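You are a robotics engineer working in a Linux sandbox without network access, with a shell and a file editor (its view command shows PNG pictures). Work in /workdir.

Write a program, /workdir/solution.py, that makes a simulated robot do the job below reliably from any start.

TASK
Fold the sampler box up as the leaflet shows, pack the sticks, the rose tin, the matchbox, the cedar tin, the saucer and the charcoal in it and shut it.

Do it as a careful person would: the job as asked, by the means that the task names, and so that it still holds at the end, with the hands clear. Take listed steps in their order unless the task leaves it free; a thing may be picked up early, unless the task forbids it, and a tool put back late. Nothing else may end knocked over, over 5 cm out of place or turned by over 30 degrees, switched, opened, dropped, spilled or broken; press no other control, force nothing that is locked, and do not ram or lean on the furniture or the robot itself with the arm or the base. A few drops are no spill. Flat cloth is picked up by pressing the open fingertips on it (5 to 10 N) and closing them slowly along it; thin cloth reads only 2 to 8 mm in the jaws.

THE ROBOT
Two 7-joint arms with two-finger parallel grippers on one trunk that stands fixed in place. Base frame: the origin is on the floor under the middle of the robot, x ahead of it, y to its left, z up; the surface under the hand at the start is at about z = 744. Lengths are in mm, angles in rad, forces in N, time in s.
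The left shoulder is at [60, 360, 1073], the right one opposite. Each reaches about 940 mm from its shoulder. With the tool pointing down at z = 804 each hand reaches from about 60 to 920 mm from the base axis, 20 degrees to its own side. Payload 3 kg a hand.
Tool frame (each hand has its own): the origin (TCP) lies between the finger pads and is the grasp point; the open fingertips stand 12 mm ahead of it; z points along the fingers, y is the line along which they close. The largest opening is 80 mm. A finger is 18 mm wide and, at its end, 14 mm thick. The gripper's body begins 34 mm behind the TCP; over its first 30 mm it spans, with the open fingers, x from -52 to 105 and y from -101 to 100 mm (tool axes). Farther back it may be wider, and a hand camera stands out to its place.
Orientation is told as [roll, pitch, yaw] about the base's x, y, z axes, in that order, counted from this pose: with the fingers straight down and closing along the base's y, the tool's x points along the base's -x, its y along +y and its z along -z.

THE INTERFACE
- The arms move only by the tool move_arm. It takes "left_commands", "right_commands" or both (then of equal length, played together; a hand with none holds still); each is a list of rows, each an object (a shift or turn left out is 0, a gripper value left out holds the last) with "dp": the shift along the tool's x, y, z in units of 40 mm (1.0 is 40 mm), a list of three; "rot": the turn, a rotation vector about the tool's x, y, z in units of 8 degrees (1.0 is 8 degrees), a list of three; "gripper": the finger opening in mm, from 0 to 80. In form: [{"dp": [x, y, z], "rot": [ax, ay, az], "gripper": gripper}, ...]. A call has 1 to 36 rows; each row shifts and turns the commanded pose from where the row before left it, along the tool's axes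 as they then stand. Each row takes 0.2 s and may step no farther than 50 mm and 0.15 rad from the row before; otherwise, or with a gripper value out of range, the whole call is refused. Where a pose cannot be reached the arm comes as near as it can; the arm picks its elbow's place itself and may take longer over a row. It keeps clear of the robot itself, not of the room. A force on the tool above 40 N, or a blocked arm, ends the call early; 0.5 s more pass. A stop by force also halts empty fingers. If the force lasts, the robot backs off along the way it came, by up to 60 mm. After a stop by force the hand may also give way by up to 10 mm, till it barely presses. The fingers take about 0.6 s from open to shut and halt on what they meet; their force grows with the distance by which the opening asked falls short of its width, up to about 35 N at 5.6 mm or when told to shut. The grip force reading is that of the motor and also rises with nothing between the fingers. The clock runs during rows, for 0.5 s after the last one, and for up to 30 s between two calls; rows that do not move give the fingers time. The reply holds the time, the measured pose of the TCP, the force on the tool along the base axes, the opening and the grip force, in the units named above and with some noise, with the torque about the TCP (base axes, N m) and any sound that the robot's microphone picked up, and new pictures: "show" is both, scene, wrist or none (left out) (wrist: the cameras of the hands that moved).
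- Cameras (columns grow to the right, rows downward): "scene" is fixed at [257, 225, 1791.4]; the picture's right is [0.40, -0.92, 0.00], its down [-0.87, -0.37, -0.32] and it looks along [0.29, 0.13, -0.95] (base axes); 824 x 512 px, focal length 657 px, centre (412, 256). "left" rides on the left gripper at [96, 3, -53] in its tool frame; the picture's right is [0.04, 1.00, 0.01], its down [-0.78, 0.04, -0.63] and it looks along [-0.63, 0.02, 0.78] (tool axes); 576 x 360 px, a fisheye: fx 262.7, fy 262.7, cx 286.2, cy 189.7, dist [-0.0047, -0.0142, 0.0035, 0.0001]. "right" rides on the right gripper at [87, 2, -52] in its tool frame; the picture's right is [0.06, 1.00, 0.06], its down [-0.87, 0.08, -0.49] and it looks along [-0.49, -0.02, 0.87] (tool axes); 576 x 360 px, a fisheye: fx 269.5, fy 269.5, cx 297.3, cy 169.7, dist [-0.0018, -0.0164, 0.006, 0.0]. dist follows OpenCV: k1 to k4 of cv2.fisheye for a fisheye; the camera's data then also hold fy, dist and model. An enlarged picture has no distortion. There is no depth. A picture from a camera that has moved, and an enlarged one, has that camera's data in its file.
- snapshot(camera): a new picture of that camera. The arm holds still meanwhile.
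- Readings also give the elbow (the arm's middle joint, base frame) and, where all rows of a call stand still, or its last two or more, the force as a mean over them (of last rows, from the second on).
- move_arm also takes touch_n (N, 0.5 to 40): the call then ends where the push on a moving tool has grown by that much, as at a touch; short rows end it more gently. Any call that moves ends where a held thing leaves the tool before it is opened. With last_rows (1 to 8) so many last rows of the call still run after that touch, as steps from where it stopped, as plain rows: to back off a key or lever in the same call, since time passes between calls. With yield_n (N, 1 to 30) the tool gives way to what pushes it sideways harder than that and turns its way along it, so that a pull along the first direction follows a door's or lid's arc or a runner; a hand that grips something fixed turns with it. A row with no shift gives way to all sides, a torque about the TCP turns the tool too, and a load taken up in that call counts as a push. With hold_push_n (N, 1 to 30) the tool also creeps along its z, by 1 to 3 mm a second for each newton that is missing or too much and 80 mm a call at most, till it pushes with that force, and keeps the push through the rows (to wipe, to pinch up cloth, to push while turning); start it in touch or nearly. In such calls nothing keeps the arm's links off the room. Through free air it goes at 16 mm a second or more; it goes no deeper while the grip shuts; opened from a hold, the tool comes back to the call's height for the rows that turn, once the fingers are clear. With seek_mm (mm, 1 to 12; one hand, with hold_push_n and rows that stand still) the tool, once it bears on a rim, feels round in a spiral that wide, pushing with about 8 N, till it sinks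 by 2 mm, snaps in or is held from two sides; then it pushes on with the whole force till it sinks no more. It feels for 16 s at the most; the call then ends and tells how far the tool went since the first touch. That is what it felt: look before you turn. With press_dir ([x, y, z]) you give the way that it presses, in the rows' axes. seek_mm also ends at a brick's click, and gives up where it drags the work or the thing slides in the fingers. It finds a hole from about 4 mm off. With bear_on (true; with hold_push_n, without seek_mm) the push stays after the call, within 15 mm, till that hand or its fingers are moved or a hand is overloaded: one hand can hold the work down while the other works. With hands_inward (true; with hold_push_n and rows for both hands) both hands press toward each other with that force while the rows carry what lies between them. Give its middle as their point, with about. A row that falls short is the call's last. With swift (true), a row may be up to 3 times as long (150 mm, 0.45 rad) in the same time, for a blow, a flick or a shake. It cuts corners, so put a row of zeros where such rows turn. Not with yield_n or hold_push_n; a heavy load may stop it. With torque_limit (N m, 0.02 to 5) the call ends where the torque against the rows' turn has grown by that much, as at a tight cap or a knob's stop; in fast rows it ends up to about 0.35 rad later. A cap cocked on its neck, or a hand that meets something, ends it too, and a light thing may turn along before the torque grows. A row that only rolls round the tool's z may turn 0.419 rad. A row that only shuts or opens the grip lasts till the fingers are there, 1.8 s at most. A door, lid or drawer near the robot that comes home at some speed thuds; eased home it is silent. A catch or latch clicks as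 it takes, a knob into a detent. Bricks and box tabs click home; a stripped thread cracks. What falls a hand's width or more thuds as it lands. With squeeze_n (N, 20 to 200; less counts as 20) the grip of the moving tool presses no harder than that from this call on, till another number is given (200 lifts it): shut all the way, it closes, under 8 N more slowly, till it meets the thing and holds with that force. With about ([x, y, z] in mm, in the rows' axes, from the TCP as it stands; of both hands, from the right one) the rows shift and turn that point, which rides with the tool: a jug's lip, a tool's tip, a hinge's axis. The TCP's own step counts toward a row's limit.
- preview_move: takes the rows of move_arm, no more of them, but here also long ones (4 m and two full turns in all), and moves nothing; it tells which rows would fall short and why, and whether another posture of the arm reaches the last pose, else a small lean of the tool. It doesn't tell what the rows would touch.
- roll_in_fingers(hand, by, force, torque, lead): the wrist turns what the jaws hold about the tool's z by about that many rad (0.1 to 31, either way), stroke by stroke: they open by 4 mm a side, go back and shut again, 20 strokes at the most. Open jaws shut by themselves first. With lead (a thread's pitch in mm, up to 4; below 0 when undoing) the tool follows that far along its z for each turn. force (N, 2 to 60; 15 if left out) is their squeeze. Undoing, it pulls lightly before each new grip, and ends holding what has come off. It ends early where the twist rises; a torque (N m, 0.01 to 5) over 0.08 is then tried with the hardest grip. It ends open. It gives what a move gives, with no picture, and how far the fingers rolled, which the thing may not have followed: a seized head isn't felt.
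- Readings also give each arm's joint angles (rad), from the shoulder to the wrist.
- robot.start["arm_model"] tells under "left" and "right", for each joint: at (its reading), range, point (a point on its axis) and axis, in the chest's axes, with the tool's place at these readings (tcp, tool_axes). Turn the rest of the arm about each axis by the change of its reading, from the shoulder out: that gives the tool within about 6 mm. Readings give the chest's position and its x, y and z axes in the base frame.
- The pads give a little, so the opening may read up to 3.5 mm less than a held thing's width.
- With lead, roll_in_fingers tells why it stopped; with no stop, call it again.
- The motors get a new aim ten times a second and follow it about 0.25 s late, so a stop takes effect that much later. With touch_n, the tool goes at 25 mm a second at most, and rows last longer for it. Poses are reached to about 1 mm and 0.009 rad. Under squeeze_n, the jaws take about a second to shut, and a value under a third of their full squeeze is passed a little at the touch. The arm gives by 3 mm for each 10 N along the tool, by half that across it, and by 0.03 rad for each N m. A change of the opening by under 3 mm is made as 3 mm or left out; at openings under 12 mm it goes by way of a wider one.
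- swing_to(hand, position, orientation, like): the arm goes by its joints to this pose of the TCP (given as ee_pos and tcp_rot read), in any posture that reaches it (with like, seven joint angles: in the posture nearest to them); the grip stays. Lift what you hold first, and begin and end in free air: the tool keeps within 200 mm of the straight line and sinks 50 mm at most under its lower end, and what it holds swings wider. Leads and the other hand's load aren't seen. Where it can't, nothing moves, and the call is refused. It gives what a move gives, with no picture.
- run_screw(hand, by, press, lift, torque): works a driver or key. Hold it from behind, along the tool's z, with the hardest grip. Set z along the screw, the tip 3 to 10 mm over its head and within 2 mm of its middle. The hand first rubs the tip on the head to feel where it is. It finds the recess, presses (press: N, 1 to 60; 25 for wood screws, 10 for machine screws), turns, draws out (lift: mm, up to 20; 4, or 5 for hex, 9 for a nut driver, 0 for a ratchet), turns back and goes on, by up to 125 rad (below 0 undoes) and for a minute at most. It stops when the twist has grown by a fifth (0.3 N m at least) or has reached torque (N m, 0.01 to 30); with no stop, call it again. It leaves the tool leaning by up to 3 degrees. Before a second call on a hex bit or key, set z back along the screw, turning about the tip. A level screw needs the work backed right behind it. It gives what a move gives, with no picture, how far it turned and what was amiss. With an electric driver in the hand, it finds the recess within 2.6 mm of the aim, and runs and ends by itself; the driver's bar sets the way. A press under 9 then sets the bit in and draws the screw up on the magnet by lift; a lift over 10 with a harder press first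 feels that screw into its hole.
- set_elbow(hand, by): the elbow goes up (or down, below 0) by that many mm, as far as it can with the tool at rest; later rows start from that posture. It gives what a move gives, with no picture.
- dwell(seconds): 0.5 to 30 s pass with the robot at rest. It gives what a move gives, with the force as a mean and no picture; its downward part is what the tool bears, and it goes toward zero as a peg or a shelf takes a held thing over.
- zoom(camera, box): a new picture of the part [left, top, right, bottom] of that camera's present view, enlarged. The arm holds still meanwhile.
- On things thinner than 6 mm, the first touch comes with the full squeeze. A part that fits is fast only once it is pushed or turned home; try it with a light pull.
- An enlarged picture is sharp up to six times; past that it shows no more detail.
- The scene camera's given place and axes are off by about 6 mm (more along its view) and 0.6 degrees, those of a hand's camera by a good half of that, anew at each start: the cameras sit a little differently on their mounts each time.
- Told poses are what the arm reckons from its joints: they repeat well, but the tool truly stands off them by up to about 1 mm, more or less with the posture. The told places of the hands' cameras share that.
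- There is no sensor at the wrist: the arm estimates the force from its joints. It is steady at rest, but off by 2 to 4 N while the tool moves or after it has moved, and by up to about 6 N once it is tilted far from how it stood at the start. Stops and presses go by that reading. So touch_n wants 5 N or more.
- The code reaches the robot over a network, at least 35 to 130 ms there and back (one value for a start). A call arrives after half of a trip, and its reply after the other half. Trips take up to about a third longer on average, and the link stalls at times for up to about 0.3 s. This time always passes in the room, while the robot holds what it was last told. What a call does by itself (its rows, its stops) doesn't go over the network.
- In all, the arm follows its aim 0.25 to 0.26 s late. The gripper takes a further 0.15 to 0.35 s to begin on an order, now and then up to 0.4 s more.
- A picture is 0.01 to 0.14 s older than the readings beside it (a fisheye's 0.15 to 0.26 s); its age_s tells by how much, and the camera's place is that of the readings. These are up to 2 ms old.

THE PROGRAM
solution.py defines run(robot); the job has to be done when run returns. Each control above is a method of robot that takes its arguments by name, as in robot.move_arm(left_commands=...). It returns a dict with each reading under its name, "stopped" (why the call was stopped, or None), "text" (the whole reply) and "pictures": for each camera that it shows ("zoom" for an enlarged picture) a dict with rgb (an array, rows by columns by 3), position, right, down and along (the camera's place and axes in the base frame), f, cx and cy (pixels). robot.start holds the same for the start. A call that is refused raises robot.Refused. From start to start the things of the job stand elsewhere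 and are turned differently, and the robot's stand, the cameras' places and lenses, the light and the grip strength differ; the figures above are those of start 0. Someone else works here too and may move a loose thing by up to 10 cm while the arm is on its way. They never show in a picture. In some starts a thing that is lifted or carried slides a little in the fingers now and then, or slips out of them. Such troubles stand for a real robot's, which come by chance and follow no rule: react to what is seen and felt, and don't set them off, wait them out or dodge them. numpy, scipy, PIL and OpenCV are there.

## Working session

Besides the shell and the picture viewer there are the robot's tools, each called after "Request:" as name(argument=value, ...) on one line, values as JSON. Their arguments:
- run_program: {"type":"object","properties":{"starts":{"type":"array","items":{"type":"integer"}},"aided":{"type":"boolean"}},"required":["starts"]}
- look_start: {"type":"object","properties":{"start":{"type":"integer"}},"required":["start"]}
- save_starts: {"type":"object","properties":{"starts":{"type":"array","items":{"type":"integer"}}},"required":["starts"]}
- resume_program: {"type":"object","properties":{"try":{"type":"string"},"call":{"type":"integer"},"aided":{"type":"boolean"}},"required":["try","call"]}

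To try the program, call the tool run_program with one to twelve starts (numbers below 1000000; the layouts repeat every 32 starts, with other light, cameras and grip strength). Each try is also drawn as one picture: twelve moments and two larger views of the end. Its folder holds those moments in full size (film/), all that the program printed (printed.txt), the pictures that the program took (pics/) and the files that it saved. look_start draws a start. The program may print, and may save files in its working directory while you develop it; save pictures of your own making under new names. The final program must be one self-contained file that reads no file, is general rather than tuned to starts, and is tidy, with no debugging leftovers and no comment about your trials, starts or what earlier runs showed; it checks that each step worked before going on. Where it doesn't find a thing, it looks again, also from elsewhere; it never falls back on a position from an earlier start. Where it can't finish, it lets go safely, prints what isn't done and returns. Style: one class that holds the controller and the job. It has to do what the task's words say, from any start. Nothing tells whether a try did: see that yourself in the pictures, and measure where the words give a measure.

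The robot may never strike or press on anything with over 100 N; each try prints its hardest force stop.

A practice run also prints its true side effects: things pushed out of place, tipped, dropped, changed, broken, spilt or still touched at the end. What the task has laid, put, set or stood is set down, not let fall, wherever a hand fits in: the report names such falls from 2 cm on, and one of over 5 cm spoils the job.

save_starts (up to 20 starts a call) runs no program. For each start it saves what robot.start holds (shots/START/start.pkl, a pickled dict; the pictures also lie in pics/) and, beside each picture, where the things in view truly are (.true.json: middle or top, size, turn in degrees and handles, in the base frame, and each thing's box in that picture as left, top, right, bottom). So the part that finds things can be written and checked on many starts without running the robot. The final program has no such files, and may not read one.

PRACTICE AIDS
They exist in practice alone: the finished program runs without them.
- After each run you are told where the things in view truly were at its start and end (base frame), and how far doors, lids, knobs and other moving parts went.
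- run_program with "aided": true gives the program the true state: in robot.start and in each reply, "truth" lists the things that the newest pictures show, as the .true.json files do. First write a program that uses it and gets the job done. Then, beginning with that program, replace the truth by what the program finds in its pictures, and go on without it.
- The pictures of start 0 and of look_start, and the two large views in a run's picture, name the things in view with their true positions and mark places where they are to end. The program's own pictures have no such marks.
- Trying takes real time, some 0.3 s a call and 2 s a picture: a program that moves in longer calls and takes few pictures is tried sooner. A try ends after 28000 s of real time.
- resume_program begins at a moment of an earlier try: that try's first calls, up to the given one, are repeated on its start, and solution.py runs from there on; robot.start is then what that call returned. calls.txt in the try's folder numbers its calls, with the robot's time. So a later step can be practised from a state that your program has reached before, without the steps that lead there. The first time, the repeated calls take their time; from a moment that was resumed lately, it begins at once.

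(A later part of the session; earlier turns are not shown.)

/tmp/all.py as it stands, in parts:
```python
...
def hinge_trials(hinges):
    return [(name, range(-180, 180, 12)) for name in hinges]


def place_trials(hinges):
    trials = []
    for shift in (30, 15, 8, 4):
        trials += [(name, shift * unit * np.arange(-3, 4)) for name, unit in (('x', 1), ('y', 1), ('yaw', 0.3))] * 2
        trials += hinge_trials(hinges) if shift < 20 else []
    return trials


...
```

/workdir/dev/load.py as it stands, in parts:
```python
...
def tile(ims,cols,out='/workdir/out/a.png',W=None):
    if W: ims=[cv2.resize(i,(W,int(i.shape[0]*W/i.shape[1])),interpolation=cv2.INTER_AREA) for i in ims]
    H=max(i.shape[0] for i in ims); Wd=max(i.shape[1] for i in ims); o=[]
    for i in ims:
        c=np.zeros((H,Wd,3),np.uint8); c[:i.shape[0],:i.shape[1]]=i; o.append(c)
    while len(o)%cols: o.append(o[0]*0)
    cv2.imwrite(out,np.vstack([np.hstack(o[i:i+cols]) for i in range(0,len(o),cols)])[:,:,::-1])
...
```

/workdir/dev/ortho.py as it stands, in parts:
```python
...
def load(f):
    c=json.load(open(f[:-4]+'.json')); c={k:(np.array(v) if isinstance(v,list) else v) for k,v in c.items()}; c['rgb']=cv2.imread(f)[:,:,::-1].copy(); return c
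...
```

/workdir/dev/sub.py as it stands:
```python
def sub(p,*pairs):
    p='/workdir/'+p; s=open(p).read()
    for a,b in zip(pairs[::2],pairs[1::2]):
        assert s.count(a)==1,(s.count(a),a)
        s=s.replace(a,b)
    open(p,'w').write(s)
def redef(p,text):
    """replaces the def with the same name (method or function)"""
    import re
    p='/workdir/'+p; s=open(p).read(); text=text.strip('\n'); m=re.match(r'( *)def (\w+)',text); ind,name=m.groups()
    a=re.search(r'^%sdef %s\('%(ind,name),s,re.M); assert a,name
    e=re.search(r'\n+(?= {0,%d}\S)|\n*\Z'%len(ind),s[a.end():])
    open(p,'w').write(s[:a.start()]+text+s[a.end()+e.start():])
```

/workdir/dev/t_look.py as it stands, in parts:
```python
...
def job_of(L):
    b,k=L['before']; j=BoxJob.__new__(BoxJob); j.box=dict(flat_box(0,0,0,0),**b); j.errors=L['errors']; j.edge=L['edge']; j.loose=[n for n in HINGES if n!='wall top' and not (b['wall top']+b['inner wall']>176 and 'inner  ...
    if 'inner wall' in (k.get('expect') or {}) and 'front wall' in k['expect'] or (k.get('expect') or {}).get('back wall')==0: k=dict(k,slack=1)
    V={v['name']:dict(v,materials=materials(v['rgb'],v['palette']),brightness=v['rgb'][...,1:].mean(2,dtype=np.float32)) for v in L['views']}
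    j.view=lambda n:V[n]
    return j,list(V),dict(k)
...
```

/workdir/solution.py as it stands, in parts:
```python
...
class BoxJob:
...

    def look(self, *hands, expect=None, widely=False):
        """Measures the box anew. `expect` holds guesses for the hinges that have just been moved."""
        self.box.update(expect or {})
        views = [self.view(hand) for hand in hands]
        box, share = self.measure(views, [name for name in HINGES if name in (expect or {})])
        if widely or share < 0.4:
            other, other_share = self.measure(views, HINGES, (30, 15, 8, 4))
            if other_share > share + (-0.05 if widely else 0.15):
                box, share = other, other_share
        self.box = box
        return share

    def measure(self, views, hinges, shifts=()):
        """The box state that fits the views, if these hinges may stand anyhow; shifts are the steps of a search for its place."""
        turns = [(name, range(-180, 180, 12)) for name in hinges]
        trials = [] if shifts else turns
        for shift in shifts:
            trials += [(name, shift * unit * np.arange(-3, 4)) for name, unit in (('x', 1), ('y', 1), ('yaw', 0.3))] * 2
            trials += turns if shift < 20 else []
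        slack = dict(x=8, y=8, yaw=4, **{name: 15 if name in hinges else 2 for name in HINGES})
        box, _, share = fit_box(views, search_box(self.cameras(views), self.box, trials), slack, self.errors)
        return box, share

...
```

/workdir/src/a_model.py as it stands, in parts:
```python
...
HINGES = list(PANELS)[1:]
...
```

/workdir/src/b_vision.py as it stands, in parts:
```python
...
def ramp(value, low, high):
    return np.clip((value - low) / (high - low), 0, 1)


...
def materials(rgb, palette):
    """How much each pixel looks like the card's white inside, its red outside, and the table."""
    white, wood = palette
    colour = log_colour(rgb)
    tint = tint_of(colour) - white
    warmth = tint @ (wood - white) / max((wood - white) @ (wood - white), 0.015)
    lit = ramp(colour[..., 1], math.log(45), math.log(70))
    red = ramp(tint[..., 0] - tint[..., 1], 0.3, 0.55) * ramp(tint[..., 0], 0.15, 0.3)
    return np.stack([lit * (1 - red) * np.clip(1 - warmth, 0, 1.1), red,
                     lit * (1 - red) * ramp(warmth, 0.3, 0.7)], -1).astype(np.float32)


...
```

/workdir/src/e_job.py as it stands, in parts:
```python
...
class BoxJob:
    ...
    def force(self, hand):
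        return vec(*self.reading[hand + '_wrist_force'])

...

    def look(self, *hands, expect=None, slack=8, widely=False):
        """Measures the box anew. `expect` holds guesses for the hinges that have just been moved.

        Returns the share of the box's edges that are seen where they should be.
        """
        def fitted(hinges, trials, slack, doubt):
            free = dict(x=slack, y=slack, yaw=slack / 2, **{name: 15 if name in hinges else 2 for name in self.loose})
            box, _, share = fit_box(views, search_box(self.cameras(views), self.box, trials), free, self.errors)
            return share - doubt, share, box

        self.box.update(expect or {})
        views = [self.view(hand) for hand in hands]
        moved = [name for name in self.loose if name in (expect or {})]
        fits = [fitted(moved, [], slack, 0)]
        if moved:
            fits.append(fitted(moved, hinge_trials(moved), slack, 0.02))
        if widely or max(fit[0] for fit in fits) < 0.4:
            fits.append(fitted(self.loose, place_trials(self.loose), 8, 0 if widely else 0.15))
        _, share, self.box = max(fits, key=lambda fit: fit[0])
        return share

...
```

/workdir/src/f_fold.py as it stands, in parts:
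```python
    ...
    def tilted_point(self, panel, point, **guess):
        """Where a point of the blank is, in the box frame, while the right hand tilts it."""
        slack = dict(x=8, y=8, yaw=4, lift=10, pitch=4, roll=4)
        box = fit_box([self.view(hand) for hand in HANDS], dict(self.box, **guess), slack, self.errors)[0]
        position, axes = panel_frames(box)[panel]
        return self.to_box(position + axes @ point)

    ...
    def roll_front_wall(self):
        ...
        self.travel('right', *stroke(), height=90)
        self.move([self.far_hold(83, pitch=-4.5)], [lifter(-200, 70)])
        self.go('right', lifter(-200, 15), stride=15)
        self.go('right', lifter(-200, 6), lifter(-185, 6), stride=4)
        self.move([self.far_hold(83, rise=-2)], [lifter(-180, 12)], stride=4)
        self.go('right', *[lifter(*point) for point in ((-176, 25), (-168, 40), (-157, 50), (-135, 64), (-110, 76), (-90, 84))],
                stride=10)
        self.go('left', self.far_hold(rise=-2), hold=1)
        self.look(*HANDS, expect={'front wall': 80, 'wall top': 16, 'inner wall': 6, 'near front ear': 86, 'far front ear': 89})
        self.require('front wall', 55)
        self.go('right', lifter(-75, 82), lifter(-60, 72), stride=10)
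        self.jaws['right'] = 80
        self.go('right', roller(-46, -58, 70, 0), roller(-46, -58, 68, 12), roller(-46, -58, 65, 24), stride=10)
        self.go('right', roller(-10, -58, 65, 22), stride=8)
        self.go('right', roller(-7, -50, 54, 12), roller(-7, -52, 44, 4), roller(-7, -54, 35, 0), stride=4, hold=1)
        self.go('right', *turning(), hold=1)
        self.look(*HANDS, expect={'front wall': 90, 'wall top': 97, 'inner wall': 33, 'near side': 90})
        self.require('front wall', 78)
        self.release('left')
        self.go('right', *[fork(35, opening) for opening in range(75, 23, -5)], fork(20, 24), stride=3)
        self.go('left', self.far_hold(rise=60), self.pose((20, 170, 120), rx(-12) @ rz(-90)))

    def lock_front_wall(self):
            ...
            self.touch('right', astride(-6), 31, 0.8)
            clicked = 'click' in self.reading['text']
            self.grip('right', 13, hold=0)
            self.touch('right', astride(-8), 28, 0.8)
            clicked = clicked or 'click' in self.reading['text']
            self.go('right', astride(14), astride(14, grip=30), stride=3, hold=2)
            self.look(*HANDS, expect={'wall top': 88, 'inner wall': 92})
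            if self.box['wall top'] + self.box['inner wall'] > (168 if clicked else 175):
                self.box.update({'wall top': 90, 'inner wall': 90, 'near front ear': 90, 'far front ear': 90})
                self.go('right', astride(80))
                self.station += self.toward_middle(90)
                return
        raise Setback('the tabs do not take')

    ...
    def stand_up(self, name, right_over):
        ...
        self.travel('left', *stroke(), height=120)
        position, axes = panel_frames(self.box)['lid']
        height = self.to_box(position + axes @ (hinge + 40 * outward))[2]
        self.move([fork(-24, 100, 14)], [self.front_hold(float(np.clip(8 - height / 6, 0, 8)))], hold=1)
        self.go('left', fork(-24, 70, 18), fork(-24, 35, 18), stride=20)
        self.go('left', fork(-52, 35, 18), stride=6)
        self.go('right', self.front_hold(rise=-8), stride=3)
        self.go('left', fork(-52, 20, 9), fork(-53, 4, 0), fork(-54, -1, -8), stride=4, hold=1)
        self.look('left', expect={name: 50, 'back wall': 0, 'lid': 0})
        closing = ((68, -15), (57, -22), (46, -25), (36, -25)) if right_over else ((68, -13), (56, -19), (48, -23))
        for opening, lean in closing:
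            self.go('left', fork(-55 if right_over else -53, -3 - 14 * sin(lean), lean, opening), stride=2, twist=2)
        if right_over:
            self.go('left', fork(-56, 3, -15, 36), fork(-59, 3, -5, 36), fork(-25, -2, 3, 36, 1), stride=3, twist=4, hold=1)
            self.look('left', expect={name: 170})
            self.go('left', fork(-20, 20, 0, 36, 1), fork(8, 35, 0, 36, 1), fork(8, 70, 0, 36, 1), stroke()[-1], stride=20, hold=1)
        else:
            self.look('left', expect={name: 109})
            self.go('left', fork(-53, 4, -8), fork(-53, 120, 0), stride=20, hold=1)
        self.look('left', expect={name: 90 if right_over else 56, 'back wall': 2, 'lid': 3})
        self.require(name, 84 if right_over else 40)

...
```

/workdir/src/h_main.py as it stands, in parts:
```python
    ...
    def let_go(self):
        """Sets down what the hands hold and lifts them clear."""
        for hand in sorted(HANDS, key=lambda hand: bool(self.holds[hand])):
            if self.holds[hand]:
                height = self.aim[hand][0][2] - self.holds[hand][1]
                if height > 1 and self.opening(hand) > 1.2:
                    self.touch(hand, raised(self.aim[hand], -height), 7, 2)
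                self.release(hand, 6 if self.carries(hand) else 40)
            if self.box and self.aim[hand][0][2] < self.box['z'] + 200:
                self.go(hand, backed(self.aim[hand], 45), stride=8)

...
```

View /workdir/out/a.png

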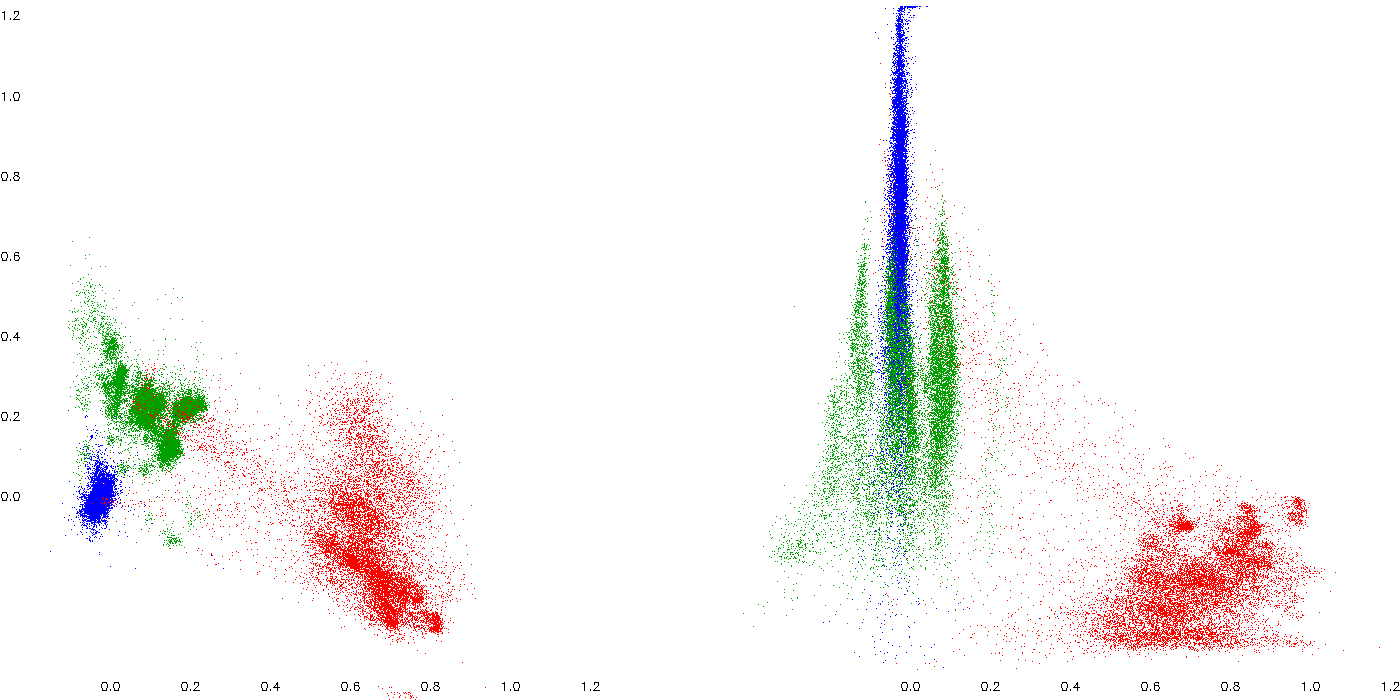

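```bash
cd /workdir && dev/py <<'E'
from sub import *
sub('src/b_vision.py',"red = ramp(tint[..., 0] - tint[..., 1], 0.3, 0.55) * ramp(tint[..., 0], 0.15, 0.3)","red = ramp(tint[..., 0] - 0.35 * tint[..., 1], 0.22, 0.42)")
sub('src/f_fold.py',"'front wall': 80, 'wall top': 16, 'inner wall': 6, 'near front ear': 86, 'far front ear': 89})","'front wall': 77, 'wall top': 29, 'inner wall': 7, 'near front ear': 84, 'far front ear': 89})",
"'wall top': 97, 'inner wall': 33, 'near side': 90})","'wall top': 97, 'inner wall': 31, 'near side': 90, 'near front ear': 90})")
sub('dev/t_look.py',"or (k.get('expect') or {}).get('back wall')==0: k=dict(k,slack=1)",": k=dict(k,expect=dict(k['expect'],**({'front wall':77,'wall top':29} if k['expect']['wall top']==16 else {})))")
E
cd dev;  OMP_NUM_THREADS=1 python3 t_look.py '081*' '080*' '074*' 2>&1 | tail -40
```

```text
081_start13 169 0.91 IW=15(7)e6
081_start13 256 0.86 err[0.5 -5.1] y0.4
081_start13 315 0.95 err[-2.6 -0.4] y0.0
081_start13 500 0.51 err[-1.3 -2.8] y0.0
081_start13 532 0.56 err[-1.2 2.8] y-0.5
081_start14 262 0.76 err[4.0 -6.6] y1.6 NWg=43(50)e50
281 looks 6 bad; time mean 0.3 max 2.2
```

```bash
cd /workdir && for s in 1 13 14; do grep -h ' L ' runs/081_start$s/log.txt | grep -E 'stand_up|lay_lid|back_wal|back_ears' | cut -c1-150; echo; done
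```

```text
  L #188 fold_back_ears:5 0.95 mv[1 -0 0] err[0.2 0.3 -0.2] y-0.4 NBE=92
  L #198 fold_back_ears:5 0.88 mv[1 -0 -0] err[0.3 -0.4 -0.2] y-0.3 FBE=91
  L #213 raise_back_wal:19 0.93 mv[0 -1 0] err[0.6 0.4 -0.2] y0.4 BW=85 lid=15?
  L #217 raise_back_wal:23 0.92 mv[-0 2 -0] err[0.0 -0.4 -0.2] y0.6 BW=32? lid=11?
  L #224 lay_lid_flat:11 0.91 mv[0 -0 0] err[0.0 0.7 -0.2] y0.6 BW=2? lid=4?
  L #228 lay_lid_flat:15 0.93 mv[-0 -0 0] err[0.3 -0.3 -0.2] y0.5 lid=4
  L #241 stand_up:27 0.98 mv[1 1 0] err[-0.1 0.1 -0.2] y0.4 lid=-1 FWg=53
  L #247 stand_up:33 0.81 mv[-0 -1 0] err[0.3 -0.2 -0.2] y0.1 FWg=173
  L #249 stand_up:38 0.89 mv[-0 0 0] err[0.5 0.8 -0.2] y-0.0 lid=3? FWg=91
  L #262 stand_up:27 0.79 mv[2 -1 -0] err[0.3 0.4 -0.2] y-0.2 lid=-1 NWg=51(49)
  L #268 stand_up:33 0.98 mv[1 -0 -1] err[0.4 0.6 -0.2] y-0.3 NWg=173
  L #270 stand_up:38 0.96 mv[0 1 -0] err[0.3 -0.5 -0.2] y-0.1 lid=3? NWg=91
  L #283 stand_up:27 0.93 mv[1 1 -0] err[0.2 -0.9 -0.2] y-0.0 BW=-0? lid=1 flap=52
  L #287 stand_up:36 0.94 mv[2 -0 0] err[-1.3 -0.8 -0.2] y-0.3 flap=108
  L #289 stand_up:38 0.93 mv[-1 -0 -0] err[-0.1 -0.3 -0.2] y0.1 lid=4? flap=54

  L #216 fold_back_ears:5 0.88 mv[1 -1 -0] err[0.1 0.2 -0.5] y0.4 NBE=92
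  L #226 fold_back_ears:5 0.94 mv[1 -0 0] err[-0.8 0.4 -0.5] y0.3 FBE=91
  L #241 raise_back_wal:19 0.98 mv[-0 0 -0] err[0.2 -0.4 -0.5] y0.3 BW=88 lid=3
  L #245 raise_back_wal:23 0.97 mv[0 1 -0] err[0.1 0.1 -0.5] y0.4 BW=35? lid=0?
  L #252 lay_lid_flat:11 0.91 mv[0 0 0] err[-0.2 -0.4 -0.5] y0.3 BW=5? lid=-3
  L #256 lay_lid_flat:15 0.91 mv[-0 2 -0] err[0.1 -2.6 -0.5] y0.4 IW=87(92) BW=2? lid=0
  L #269 stand_up:27 1.00 mv[1 1 0] err[-0.7 -0.2 -0.5] y0.2 FWg=51
  L #275 stand_up:33 0.96 mv[-2 -0 0] err[-0.1 0.3 -0.5] y0.1 FWg=172
  L #277 stand_up:38 0.90 mv[0 0 0] err[-0.4 0.1 -0.5] y-0.2 FWg=92
  L #290 stand_up:27 0.92 mv[-0 0 -1] err[1.6 -0.1 -0.5] y0.8 NWg=50
  L #296 stand_up:33 1.00 mv[3 0 -0] err[-0.7 -0.2 -0.5] y0.2 NWg=173
  L #298 stand_up:38 0.89 mv[-0 1 -0] err[-0.6 -0.1 -0.5] y0.4 NWg=91
  L #311 stand_up:27 0.96 mv[1 1 0] err[-1.9 -0.3 -0.5] y0.1 flap=51
  L #315 stand_up:36 0.95 mv[1 -0 0] err[-2.7 -0.2 -0.5] y0.0 flap=111
  L #317 stand_up:38 0.92 mv[-2 -1 -0] err[-0.2 -0.2 -0.5] y0.5 BW=-1? flap=56

  L #188 fold_back_ears:5 0.96 mv[0 -0 -0] err[0.4 0.5 -0.4] y0.4 NBE=92
  L #198 fold_back_ears:5 0.86 mv[0 -0 0] err[-0.2 0.9 -0.4] y0.3 FBE=90
  L #213 raise_back_wal:19 1.00 mv[1 0 -0] err[-0.7 -0.1 -0.4] y0.4 BW=88 lid=3
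  L #217 raise_back_wal:23 0.94 mv[-0 0 -0] err[-0.5 -0.5 -0.4] y-0.5 BW=35?
  L #224 lay_lid_flat:11 0.93 mv[-0 -0 -0] err[-0.3 -0.3 -0.4] y-0.5 BW=4? lid=-2?
  L #228 lay_lid_flat:15 0.87 mv[-0 0 -0] err[0.2 0.3 -0.4] y-0.5 lid=0
  L #241 stand_up:27 1.00 mv[0 0 0] err[-0.1 -0.1 -0.4] y0.2 BW=0? FWg=51
  L #247 stand_up:33 0.89 mv[-0 -1 0] err[0.4 0.6 -0.4] y-0.0 FWg=173
  L #249 stand_up:38 0.89 mv[1 0 0] err[-0.5 0.3 -0.4] y-0.4 FWg=91
  L #262 stand_up:27 0.76 mv[-3 7 -2] err[3.9 -6.6 -0.4] y1.6 BW=8? NWg=43(50)
  L #268 stand_up:33 1.00 mv[7 -5 1] err[-0.9 -0.4 -0.4] y0.0 BW=3? lid=-4(0) NWg=176(172)
  L #270 stand_up:38 0.91 mv[-1 -0 -0] err[-0.1 -0.2 -0.4] y0.1 BW=-0? lid=1? NWg=91
  L #283 stand_up:27 0.94 mv[2 0 0] err[-1.5 -0.3 -0.4] y-0.6 flap=50
  L #287 stand_up:36 0.99 mv[1 -0 -0] err[-1.0 -0.1 -0.4] y-0.6 flap=110
  L #289 stand_up:38 0.91 mv[-1 -1 -0] err[0.2 -0.3 -0.4] y-0.3 flap=57
```

```bash
cd /workdir && sed -n '/== pack_cedar/,/== pack_saucer/p' runs/081_start13/log.txt | cut -c1-210 | head -50; grep -n -B8 -A2 SETBACK runs/077_start21/log.txt | cut -c1-200 | head -40; sed -n '410,420p' runs/081_start13/calls.txt | cut -c1-200
```

```text
== pack_cedar_tin MARK 405 681s
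    m #406 travel r[63 -361 98] F[-1 -2 -1] w39.5 [-0.3 0.4 0.4 2.2 -0.3 0.6 -1.0] [254 -379 1335]
    m #407 reach_for:23 r[63 -363 95] F[-2 0 -0] w71.5 c633
  A #408 r ced[0.5 0.1 0.0] mv2
    m #409 carry:15 r[62 -361 28] F[-2 -1 0] w71.5 c640
    m #410 carry:16 r[61 -361 4] F[-1 -1 -0] w71.5 c644
    m #411 carry:18 r[61 -361 4] F[-2 -1 -1] w48.0 c644
    m #413 carry:23 r[61 -361 39] F[-1 -2 -2] w48.0 c639
  H #414 [0.0 0.0 0.0] ced[0.3 -0.2 -0.7] w48.0
    m #415 carry:25 r[22 -135 69] F[-1 -3 0] w30.0 c443
!! SETBACK something slipped out of the fingers [('pack', 1728), ('carry', 1671), ('go', 923), ('move', 893)]
  L #418 setback  err[0.8 -0.2 -0.5] y0.2
    m #419 let_go:6 r[22 -135 22] F[-0 -2 1] w0.0 c449
    m #420 let_go:7 r[22 -135 22] F[-0 -2 0] w6.0 c450
    m #421 let_go:9 r[22 -135 67] F[-1 -3 -3] w6.0 c443
    m #422 review:5 l[-98 484 258] F[1 1 -1] w79.5 c445
    m #423 travel l[-20 230 270] F[1 1 -1] w79.5 [-1.6 1.1 1.9 2.4 -1.0 1.4 -0.6] [135 623 1251]
    m #424 review:5 r[22 -136 258] F[-2 -3 -0] w6.0 c246
    m #425 travel r[-20 -110 270] F[-3 -1 -2] w6.0 [-0.7 0.3 1.4 2.1 -0.4 1.0 -0.7] [199 -375 1368]
    m #426 review:6 l[-20 230 270] F[0 1 -1] w79.5 r[-20 -110 270] F[-3 -2 -1] w80.0 c267
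  L #428 review:7 0.77 mv[1 0 -0] err[-0.6 -0.2 -0.5] y0.2 WT=107(87) IW=72(92) NFE=93? FFE=94? FWg=92
    m #429 travel l[-100 486 238] F[1 -1 -1] w79.5 [-2.4 1.1 2.0 2.6 -1.0 1.3 0.3] [-83 599 1244]
    m #430 travel r[90 -386 279] F[-2 -2 -1] w80.0 [-0.7 0.2 0.8 2.0 -0.2 1.0 0.1] [188 -387 1372]
    m #431 spot_things:9 r[89 -386 278] F[-2 -2 -1] w80.0 c671
    m #433 travel r[-40 -356 278] F[-1 -2 -1] w80.0 [0.6 -0.3 -0.4 2.4 -0.1 0.9 -1.4] [73 -394 1398]
    m #434 spot_things:9 r[-41 -356 278] F[-1 -2 -1] w80.0 c625
    m #436 travel r[129 -386 278] F[-2 -2 0] w80.0 [-0.5 0.3 0.6 1.8 -0.2 1.1 -2.5] [222 -389 1355]
    m #437 spot_things:9 r[130 -386 278] F[-2 -1 0] w80.0 c679
  S #438 ced[2.6 -0.2 0.0] sau[-0.1 0.0 0.0] cha[0.7 1.3 0.0]y0
    m #439 travel r[25 -172 98] F[-1 -2 -1] w80.0 [-0.4 0.6 0.9 2.1 -0.7 0.7 -0.9] [290 -389 1303]
    m #440 reach_for:23 r[25 -172 95] F[-1 -2 0] w72.0 c515
  A #441 r ced[-0.3 0.9 0.0] mv3
    m #442 carry:15 r[28 -173 29] F[-1 -2 -0] w72.0 c528
    m #443 carry:16 r[28 -173 5] F[-1 -3 1] w72.0 c535
    m #444 carry:18 r[28 -173 5] F[-1 -2 1] w47.0 c534
    m #446 carry:23 r[28 -173 38] F[-1 -2 -1] w47.0 c527
  H #447 [-0.0 0.0 0.0] ced[-0.2 1.2 -0.5] w47.0
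    m #448 carry:25 r[-1 -8 69] F[-3 -3 -2] w47.0 c391
  H #449 [0.6 0.1 -1.0] ced[-1.6 0.3 -0.9] w47.0
    m #450 set_down:3 r[-2 -8 36] F[-1 -3 -0] w47.0 c396
    m #451 set_down:4 r[-2 -8 11] F[-3 -2 0] w47.0 c401
    m #452 set_down:6 r[-4 1 11] F[-2 -3 -2] w47.0 c393
    m #453 set_down:7 r[-5 1 9] F[-1 -3 -0] w47.0 c393
    m #454 set_down:8 r[-5 1 9] F[-1 -3 -1] w51.0 c393
    m #455 set_down:9 r[-5 1 34] F[-1 -2 -2] w51.0 c388
    m #456 set_down:10 r[-5 1 104] F[-2 -1 -2] w51.0 c380
  L #457 pack:13 0.42 mv[-1 0 -0] err[0.0 -0.4 -0.5] y0.2
  P #458 ced[-0.5 0.1 0.0]
== pack_saucer MARK 459 739s
111-    m #412 reach_for:21 r[333 -386 96] F[0 -0 1] w75.8 c760
112-  A #413 r cha[-0.7 -1.1 -0.1]y0 mv3
113-    m #414 carry:14 r[347 -379 31] F[0 0 1] w75.8 c755
114-    m #415 carry:15 r[346 -380 7] F[1 -0 1] w75.8 c755
115-    m #416 carry:17 r[346 -380 7] F[1 -0 1] w50.9 c755
116-    m #418 carry:22 r[347 -380 40] F[-0 2 1] w50.9 c754
117-  H #419 [0.0 0.0 0.0] cha[0.0 -1.4 0.4]y-0 w50.9
118-    m #420 carry:24 r[117 -314 39] F[1 -0 1] w26.2 c705
119:!! SETBACK something slipped out of the fingers [('pack_things', 1708), ('pack', 1907), ('pack', 1699)]
120-  L #423 setback  err[1.3 -1.6 -0.6] y-0.1
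121-!! FAIL RuntimeError('dev stop') [('attempt', 1804), ('let_go', 1904)]
410 576.9 s move_arm
411 579.1 s move_arm
412 579.2 s snapshot
413 580.6 s move_arm
414 580.6 s snapshot
415 584.0 s move_arm
416 584.0 s snapshot
417 584.1 s snapshot
418 584.2 s snapshot
419 590.2 s move_arm
420 591.5 s move_arm
```

```bash
cd /workdir && dev/py <<'E'
from load import *
ims=[]
for r in ('1','3','8','13','14'):
    fs=sorted(glob.glob(f'/workdir/runs/081_start{r}/packed*.pkl'))
    ims.append(pickle.load(open(fs[-1],'rb'))['view']['rgb'])
ims.append(pickle.load(open('/workdir/runs/081_start13/look428.pkl','rb'))['views'][1]['rgb'])
tile(ims,3)
E
```

```text
(no output)
```

View /workdir/out/a.png

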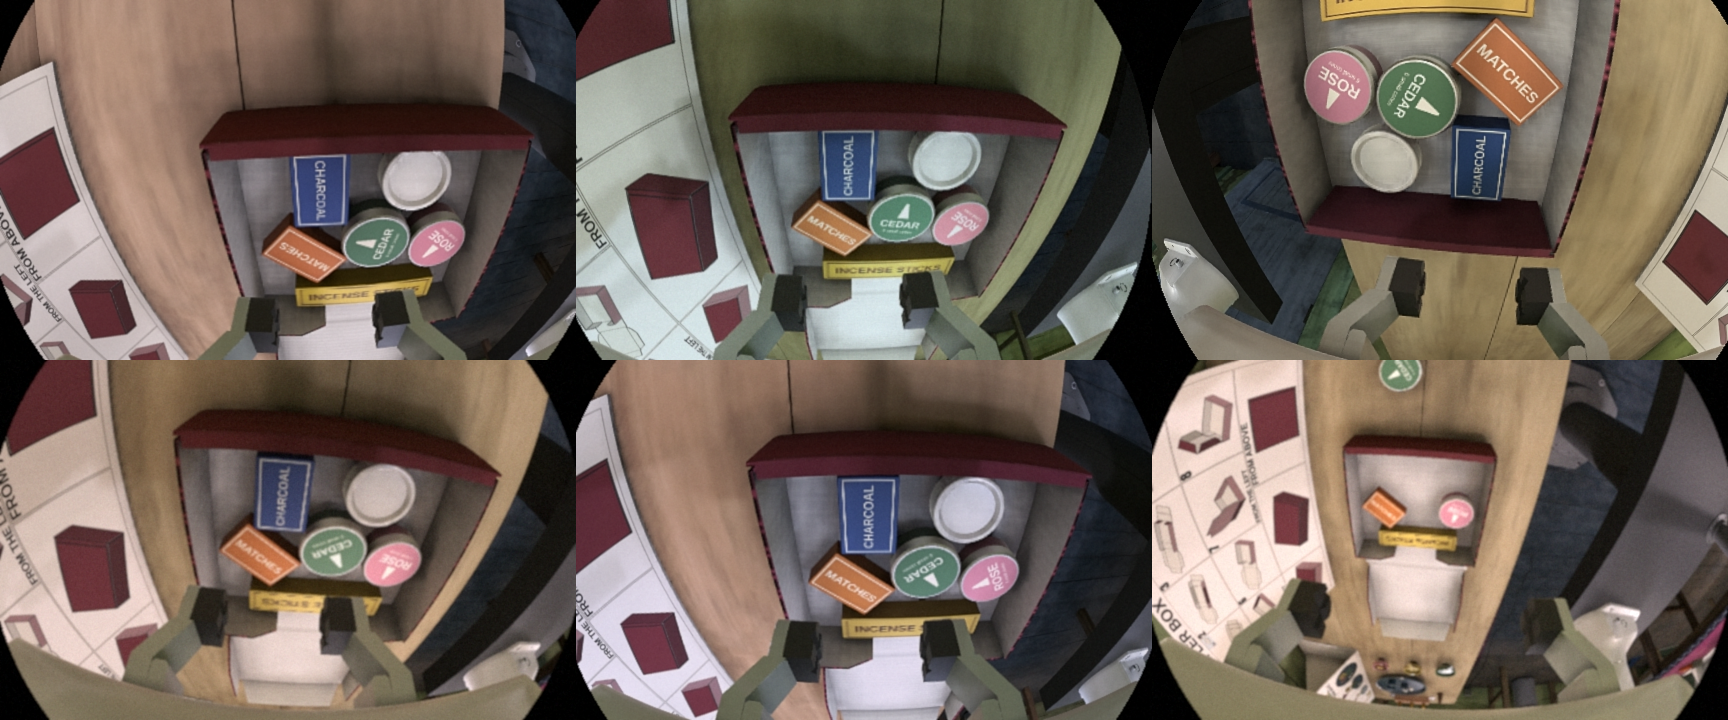

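```bash
cd /workdir && dev/py <<'E'
from sub import *
sub('src/e_job.py',"def look(self, *hands, expect=None, slack=8, widely=False)","def look(self, *hands, expect=None, widely=False)",
"def fitted(hinges, trials, slack, doubt):","def fitted(hinges, trials, doubt):",
"free = dict(x=slack, y=slack, yaw=slack / 2,","slack = dict(x=8, y=8, yaw=4,",
"trials), free, self.errors)","trials), slack, self.errors)",
"fitted(moved, [], slack, 0)","fitted(moved, [], 0)","hinge_trials(moved), slack, 0.02","hinge_trials(moved), 0.02","place_trials(self.loose), 8, 0 if","place_trials(self.loose), 0 if")
sub('src/f_fold.py',"        self.look('left', expect={name: 50, 'back wall': 0, 'lid': 0})\n","",
"            self.look('left', expect={name: 170})\n","","            self.look('left', expect={name: 109})\n","",
"                self.box.update({'wall top': 90, 'inner wall': 90, 'near front ear': 90, 'far front ear': 90})\n",
"                self.box.update(dict.fromkeys(LOCKED, 90))\n                self.loose = [name for name in HINGES if name not in LOCKED]\n")
sub('src/a_model.py',"SLOTS = ","LOCKED = ['front wall', 'wall top', 'inner wall', 'near side', 'far side', 'near front ear', 'far front ear']\nSLOTS = ")
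sub('src/h_main.py',"key=lambda hand: bool(self.holds[hand]))","key=lambda hand: (bool(self.holds[hand]), self.force(hand)[2]))")
E
MF=3 dev/build && echo built
```

```text
built
```

Request:
run_program(starts=[0,2,4,5,6,7,9,10,11,12,15,22], aided=true)

```text
start 0: the program ran to its end; ended at 361 s after 284 calls; force stops 0; side effects: sampler front is still touched; sampler inner is still touched; picture: runs/082_start0/film.png
truly, at the start (base frame, mm): sampler box middle [468.0, 395.0, 745.0], turned 27.0 degrees; sticks middle [680.0, 168.0, 754.0], turned 29.0 degrees; sampler box inside top [467.0, 397.0, 747.0], turned 27.0 degrees; rose tin middle [628.0, 216.0, 755.0], turned 141.0 degrees; matchbox middle [824.0, 107.0, 752.0], turned -174.0 degrees; cedar tin middle [808.0, 287.0, 755.0], turned 36.0 degrees; saucer middle [576.0, 147.0, 752.0], turned 100.0 degrees; charcoal middle [704.0, 75.0, 754.0], turned 122.0 degrees; sampler box front wall middle [519.0, 296.0, 745.0], turned to -0.0 degrees (shut 90.0, open 0.0); sampler box left side middle [369.0, 344.0, 745.0], turned to 0.0 degrees (shut 90.0, open 0.0); sampler box wall top middle [531.0, 271.0, 745.0], turned to -0.0 degrees (shut 90.0, open 0.0); sampler box left front ear middle [420.0, 244.0, 745.0], turned to -0.0 degrees (shut 90.0, open 0.0); sampler box right side middle [567.0, 446.0, 745.0], turned to 0.0 degrees (shut 90.0, open 0.0); sampler box back wall middle [417.0, 494.0, 745.0], turned to -0.0 degrees (shut 90.0, open 0.0); sampler box inner wall middle [544.0, 247.0, 745.0], turned to 0.0 degrees (shut 90.0, open 0.0); sampler box right front ear middle [618.0, 346.0, 745.0], turned to -0.0 degrees (shut 90.0, open 0.0)
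truly, at the end (base frame, mm): sampler box middle [555.0, 286.0, 745.0], turned 36.0 degrees; sticks middle [680.0, 168.0, 754.0], turned 29.0 degrees; sampler box inside top [554.0, 288.0, 747.0], turned 36.0 degrees; rose tin middle [619.0, 45.0, 755.0], turned 142.0 degrees; matchbox middle [824.0, 107.0, 752.0], turned -174.0 degrees; cedar tin middle [808.0, 287.0, 755.0], turned 36.0 degrees; saucer middle [671.0, -14.0, 752.0], turned 100.0 degrees; charcoal middle [704.0, 75.0, 754.0], turned 122.0 degrees; sampler box inner wall middle [602.0, 221.0, 772.0], turned to 108.4 degrees (shut 90.0, open 0.0); sampler box front wall middle [605.0, 216.0, 770.0], turned to 89.9 degrees (shut 90.0, open 0.0); sampler box wall top middle [603.0, 219.0, 796.0], turned to 71.7 degrees (shut 90.0, open 0.0); sampler box right front ear middle [651.0, 252.0, 771.0], turned to 89.6 degrees (shut 90.0, open 0.0); sampler box left side middle [484.0, 235.0, 770.0], turned to 88.4 degrees (shut 90.0, open 0.0); sampler box right side middle [626.0, 337.0, 770.0], turned to 88.4 degrees (shut 90.0, open 0.0); sampler box back wall middle [490.0, 377.0, 745.0], turned to -0.0 degrees (shut 90.0, open 0.0); sampler box left back ear middle [419.0, 325.0, 770.0], turned to 0.0 degrees (shut 90.0, open 0.0)
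truly, parts that move: sampler box front wall turns from 90 (shut) to 0 (open) degrees: -0 at the start, -0 to 90.7 on the way, 89.9 at the end; sampler box left side turns from 90 (shut) to 0 (open) degrees: 0 at the start, 0 to 132.6 on the way, 88.4 at the end; sampler box wall top turns from 90 (shut) to 0 (open) degrees: -0 at the start, -0 to 98.7 on the way, 71.7 at the end; sampler box left front ear turns from 90 (shut) to 0 (open) degrees: -0 at the start, -0 to 108.3 on the way, 89.6 at the end; sampler box right side turns from 90 (shut) to 0 (open) degrees: 0 at the start, 0 to 134 on the way, 88.4 at the end; sampler box back wall turns from 90 (shut) to 0 (open) degrees: -0 at the start, -2.2 to 2.5 on the way, -0 at the end; sampler box inner wall turns from 90 (shut) to 0 (open) degrees: 0 at the start, 0 to 108.6 on the way, 108.4 at the end; sampler box right front ear turns from 90 (shut) to 0 (open) degrees: -0 at the start, -0.1 to 91.9 on the way, 89.6 at the end
fold the back ears the left arm has no posture for the next move
fold the back ears the left arm has no posture for the next move
fold the back ears the left arm has no posture for the next move
fold the back ears the left arm has no posture for the next move

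start 2: the program ran to its end; ended at 746 s after 523 calls; force stops 0; side effects: none; picture: runs/082_start2/film.png
truly, at the start (base frame, mm): sampler box middle [520.0, 186.0, 746.0], turned 21.0 degrees; sticks middle [556.0, -248.0, 755.0], turned -20.0 degrees; sampler box inside top [519.0, 188.0, 748.0], turned 21.0 degrees; rose tin middle [721.0, -146.0, 756.0], turned -108.0 degrees; matchbox middle [620.0, -157.0, 753.0], turned -21.0 degrees; cedar tin middle [486.0, -88.0, 756.0], turned -165.0 degrees; saucer middle [544.0, -349.0, 753.0], turned 128.0 degrees; charcoal middle [857.0, -138.0, 755.0], turned 110.0 degrees; sampler box left front ear middle [457.0, 41.0, 746.0], turned to -0.0 degrees (shut 90.0, open 0.0); sampler box front wall middle [560.0, 82.0, 746.0], turned to -0.0 degrees (shut 90.0, open 0.0); sampler box wall top middle [570.0, 56.0, 746.0], turned to -0.0 degrees (shut 90.0, open 0.0); sampler box left side middle [416.0, 146.0, 746.0], turned to 0.0 degrees (shut 90.0, open 0.0); sampler box inner wall middle [580.0, 31.0, 746.0], turned to -0.0 degrees (shut 90.0, open 0.0); sampler box right front ear middle [664.0, 121.0, 746.0], turned to -0.0 degrees (shut 90.0, open 0.0); sampler box left back ear middle [377.0, 249.0, 746.0], turned to 0.0 degrees (shut 90.0, open 0.0); sampler box right side middle [624.0, 226.0, 746.0], turned to 0.0 degrees (shut 90.0, open 0.0)
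truly, at the end (base frame, mm): sampler box middle [561.0, 109.0, 746.0], turned 6.0 degrees; green leaf bowl middle [390.0, 643.0, 760.0], turned -102.0 degrees; yellow leaf bowl middle [483.0, 655.0, 760.0], turned -67.0 degrees; pink leaf bowl middle [567.0, 667.0, 760.0], turned -117.0 degrees; sampler box left front ear middle [513.0, 20.0, 771.0], turned to 89.6 degrees (shut 90.0, open 0.0); sampler box wall top middle [570.0, 26.0, 796.0], turned to 87.5 degrees (shut 90.0, open 0.0); sampler box front wall middle [571.0, 23.0, 771.0], turned to 89.4 degrees (shut 90.0, open 0.0); sampler box inner wall middle [570.0, 30.0, 772.0], turned to 91.7 degrees (shut 90.0, open 0.0); sampler box left back ear middle [493.0, 185.0, 771.0], turned to 89.6 degrees (shut 90.0, open 0.0); sampler box back wall middle [551.0, 196.0, 771.0], turned to 87.6 degrees (shut 90.0, open 0.0); sampler box left side middle [475.0, 99.0, 771.0], turned to 89.6 degrees (shut 90.0, open 0.0); sampler box left lid wing middle [478.0, 104.0, 773.0], turned to 88.5 degrees (shut 90.0, open 0.0)
truly, parts that move: sampler box left front ear turns from 90 (shut) to 0 (open) degrees: -0 at the start, -0 to 108.4 on the way, 89.6 at the end; sampler box front wall turns from 90 (shut) to 0 (open) degrees: -0 at the start, -0 to 91.1 on the way, 89.4 at the end; sampler box wall top turns from 90 (shut) to 0 (open) degrees: -0 at the start, -0.1 to 98.8 on the way, 87.5 at the end; sampler box left side turns from 90 (shut) to 0 (open) degrees: 0 at the start, 0 to 133 on the way, 89.6 at the end; sampler box inner wall turns from 90 (shut) to 0 (open) degrees: -0 at the start, -0 to 108.4 on the way, 91.7 at the end; sampler box right front ear turns from 90 (shut) to 0 (open) degrees: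 -0 at the start, -0 to 103 on the way, 89.6 at the end; sampler box left back ear turns from 90 (shut) to 0 (open) degrees: 0 at the start, 0 to 91.2 on the way, 89.6 at the end; sampler box right side turns from 90 (shut) to 0 (open) degrees: 0 at the start, 0 to 131.6 on the way, 89.6 at the end
pack the charcoal the charcoal is not where it was seen

start 4: the program ran to its end; ended at 675 s after 454 calls; force stops 0; side effects: none; picture: runs/082_start4/film.png
truly, at the start (base frame, mm): sampler box middle [675.0, 105.0, 747.0], turned 28.0 degrees; sticks middle [693.0, -209.0, 755.0], turned 179.0 degrees; sampler box inside top [674.0, 107.0, 748.0], turned 28.0 degrees; rose tin middle [870.0, -168.0, 756.0], turned -9.0 degrees; matchbox middle [805.0, -341.0, 753.0], turned -177.0 degrees; cedar tin middle [878.0, -246.0, 756.0], turned -91.0 degrees; saucer middle [645.0, -152.0, 754.0], turned 55.0 degrees; charcoal middle [774.0, -133.0, 755.0], turned 77.0 degrees; sampler box left side middle [577.0, 52.0, 747.0], turned to 0.0 degrees (shut 90.0, open 0.0); sampler box left back ear middle [525.0, 150.0, 747.0], turned to 0.0 degrees (shut 90.0, open 0.0); sampler box back wall middle [622.0, 203.0, 747.0], turned to -0.0 degrees (shut 90.0, open 0.0); sampler box left front ear middle [630.0, -47.0, 747.0], turned to -0.0 degrees (shut 90.0, open 0.0); sampler box front wall middle [728.0, 7.0, 747.0], turned to -0.0 degrees (shut 90.0, open 0.0); sampler box right side middle [773.0, 158.0, 747.0], turned to 0.0 degrees (shut 90.0, open 0.0); sampler box wall top middle [741.0, -17.0, 747.0], turned to -0.0 degrees (shut 90.0, open 0.0); sampler box left lid wing middle [481.0, 251.0, 747.0], turned to 0.0 degrees (shut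 90.0, open 0.0)
truly, at the end (base frame, mm): sampler box middle [619.0, 91.0, 747.0], turned 15.0 degrees; sticks middle [602.0, 151.0, 758.0], turned -165.0 degrees; sampler box inside top [619.0, 93.0, 748.0], turned 15.0 degrees; rose tin middle [870.0, -168.0, 756.0], turned -9.0 degrees; matchbox middle [805.0, -341.0, 753.0], turned -177.0 degrees; cedar tin middle [878.0, -246.0, 756.0], turned -91.0 degrees; saucer middle [704.0, -287.0, 754.0], turned 55.0 degrees; charcoal middle [775.0, -143.0, 755.0], turned 15.0 degrees; green leaf bowl middle [463.0, 605.0, 760.0], turned -95.0 degrees; sampler box wall top middle [641.0, 10.0, 796.0], turned to 88.6 degrees (shut 90.0, open 0.0); sampler box front wall middle [642.0, 7.0, 772.0], turned to 89.4 degrees (shut 90.0, open 0.0); sampler box inner wall middle [640.0, 14.0, 772.0], turned to 90.5 degrees (shut 90.0, open 0.0); yellow leaf bowl middle [554.0, 629.0, 760.0], turned -60.0 degrees; sampler box lid flap middle [541.0, 391.0, 766.0], turned to 54.9 degrees (shut 90.0, open 0.0); sampler box right side middle [703.0, 113.0, 772.0], turned to 89.2 degrees (shut 90.0, open 0.0); pink leaf bowl middle [636.0, 652.0, 760.0], turned -110.0 degrees
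truly, parts that move: sampler box left side turns from 90 (shut) to 0 (open) degrees: 0 at the start, 0 to 133.5 on the way, 89.2 at the end; sampler box left back ear turns from 90 (shut) to 0 (open) degrees: 0 at the start, 0 to 91.6 on the way, 91.4 at the end; sampler box back wall turns from 90 (shut) to 0 (open) degrees: -0 at the start, -2.5 to 88.3 on the way, 0.6 at the end; sampler box left front ear turns from 90 (shut) to 0 (open) degrees: -0 at the start, -0 to 106.9 on the way, 89.6 at the end; sampler box front wall turns from 90 (shut) to 0 (open) degrees: -0 at the start, -0.1 to 90.7 on the way, 89.4 at the end; sampler box right side turns from 90 (shut) to 0 (open) degrees: 0 at the start, 0 to 134.3 on the way, 89.2 at the end; sampler box wall top turns from 90 (shut) to 0 (open) degrees: -0 at the start, -0 to 99 on the way, 88.6 at the end; sampler box left lid wing turns from 90 (shut) to 0 (open) degrees: 0 at the start, 0 to 172 on the way, 90.8 at the end
pack the rose tin the rose tin is not where it was seen
pack the rose tin the rose tin is not where it was seen
pack the rose tin the rose tin is not where it was seen
pack the rose tin the rose tin is not where it was seen

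start 5: the program ran to its end; ended at 580 s after 432 calls; force stops 0; side effects: rose tin was let fall 3 cm into its place; picture: runs/082_start5/film.png
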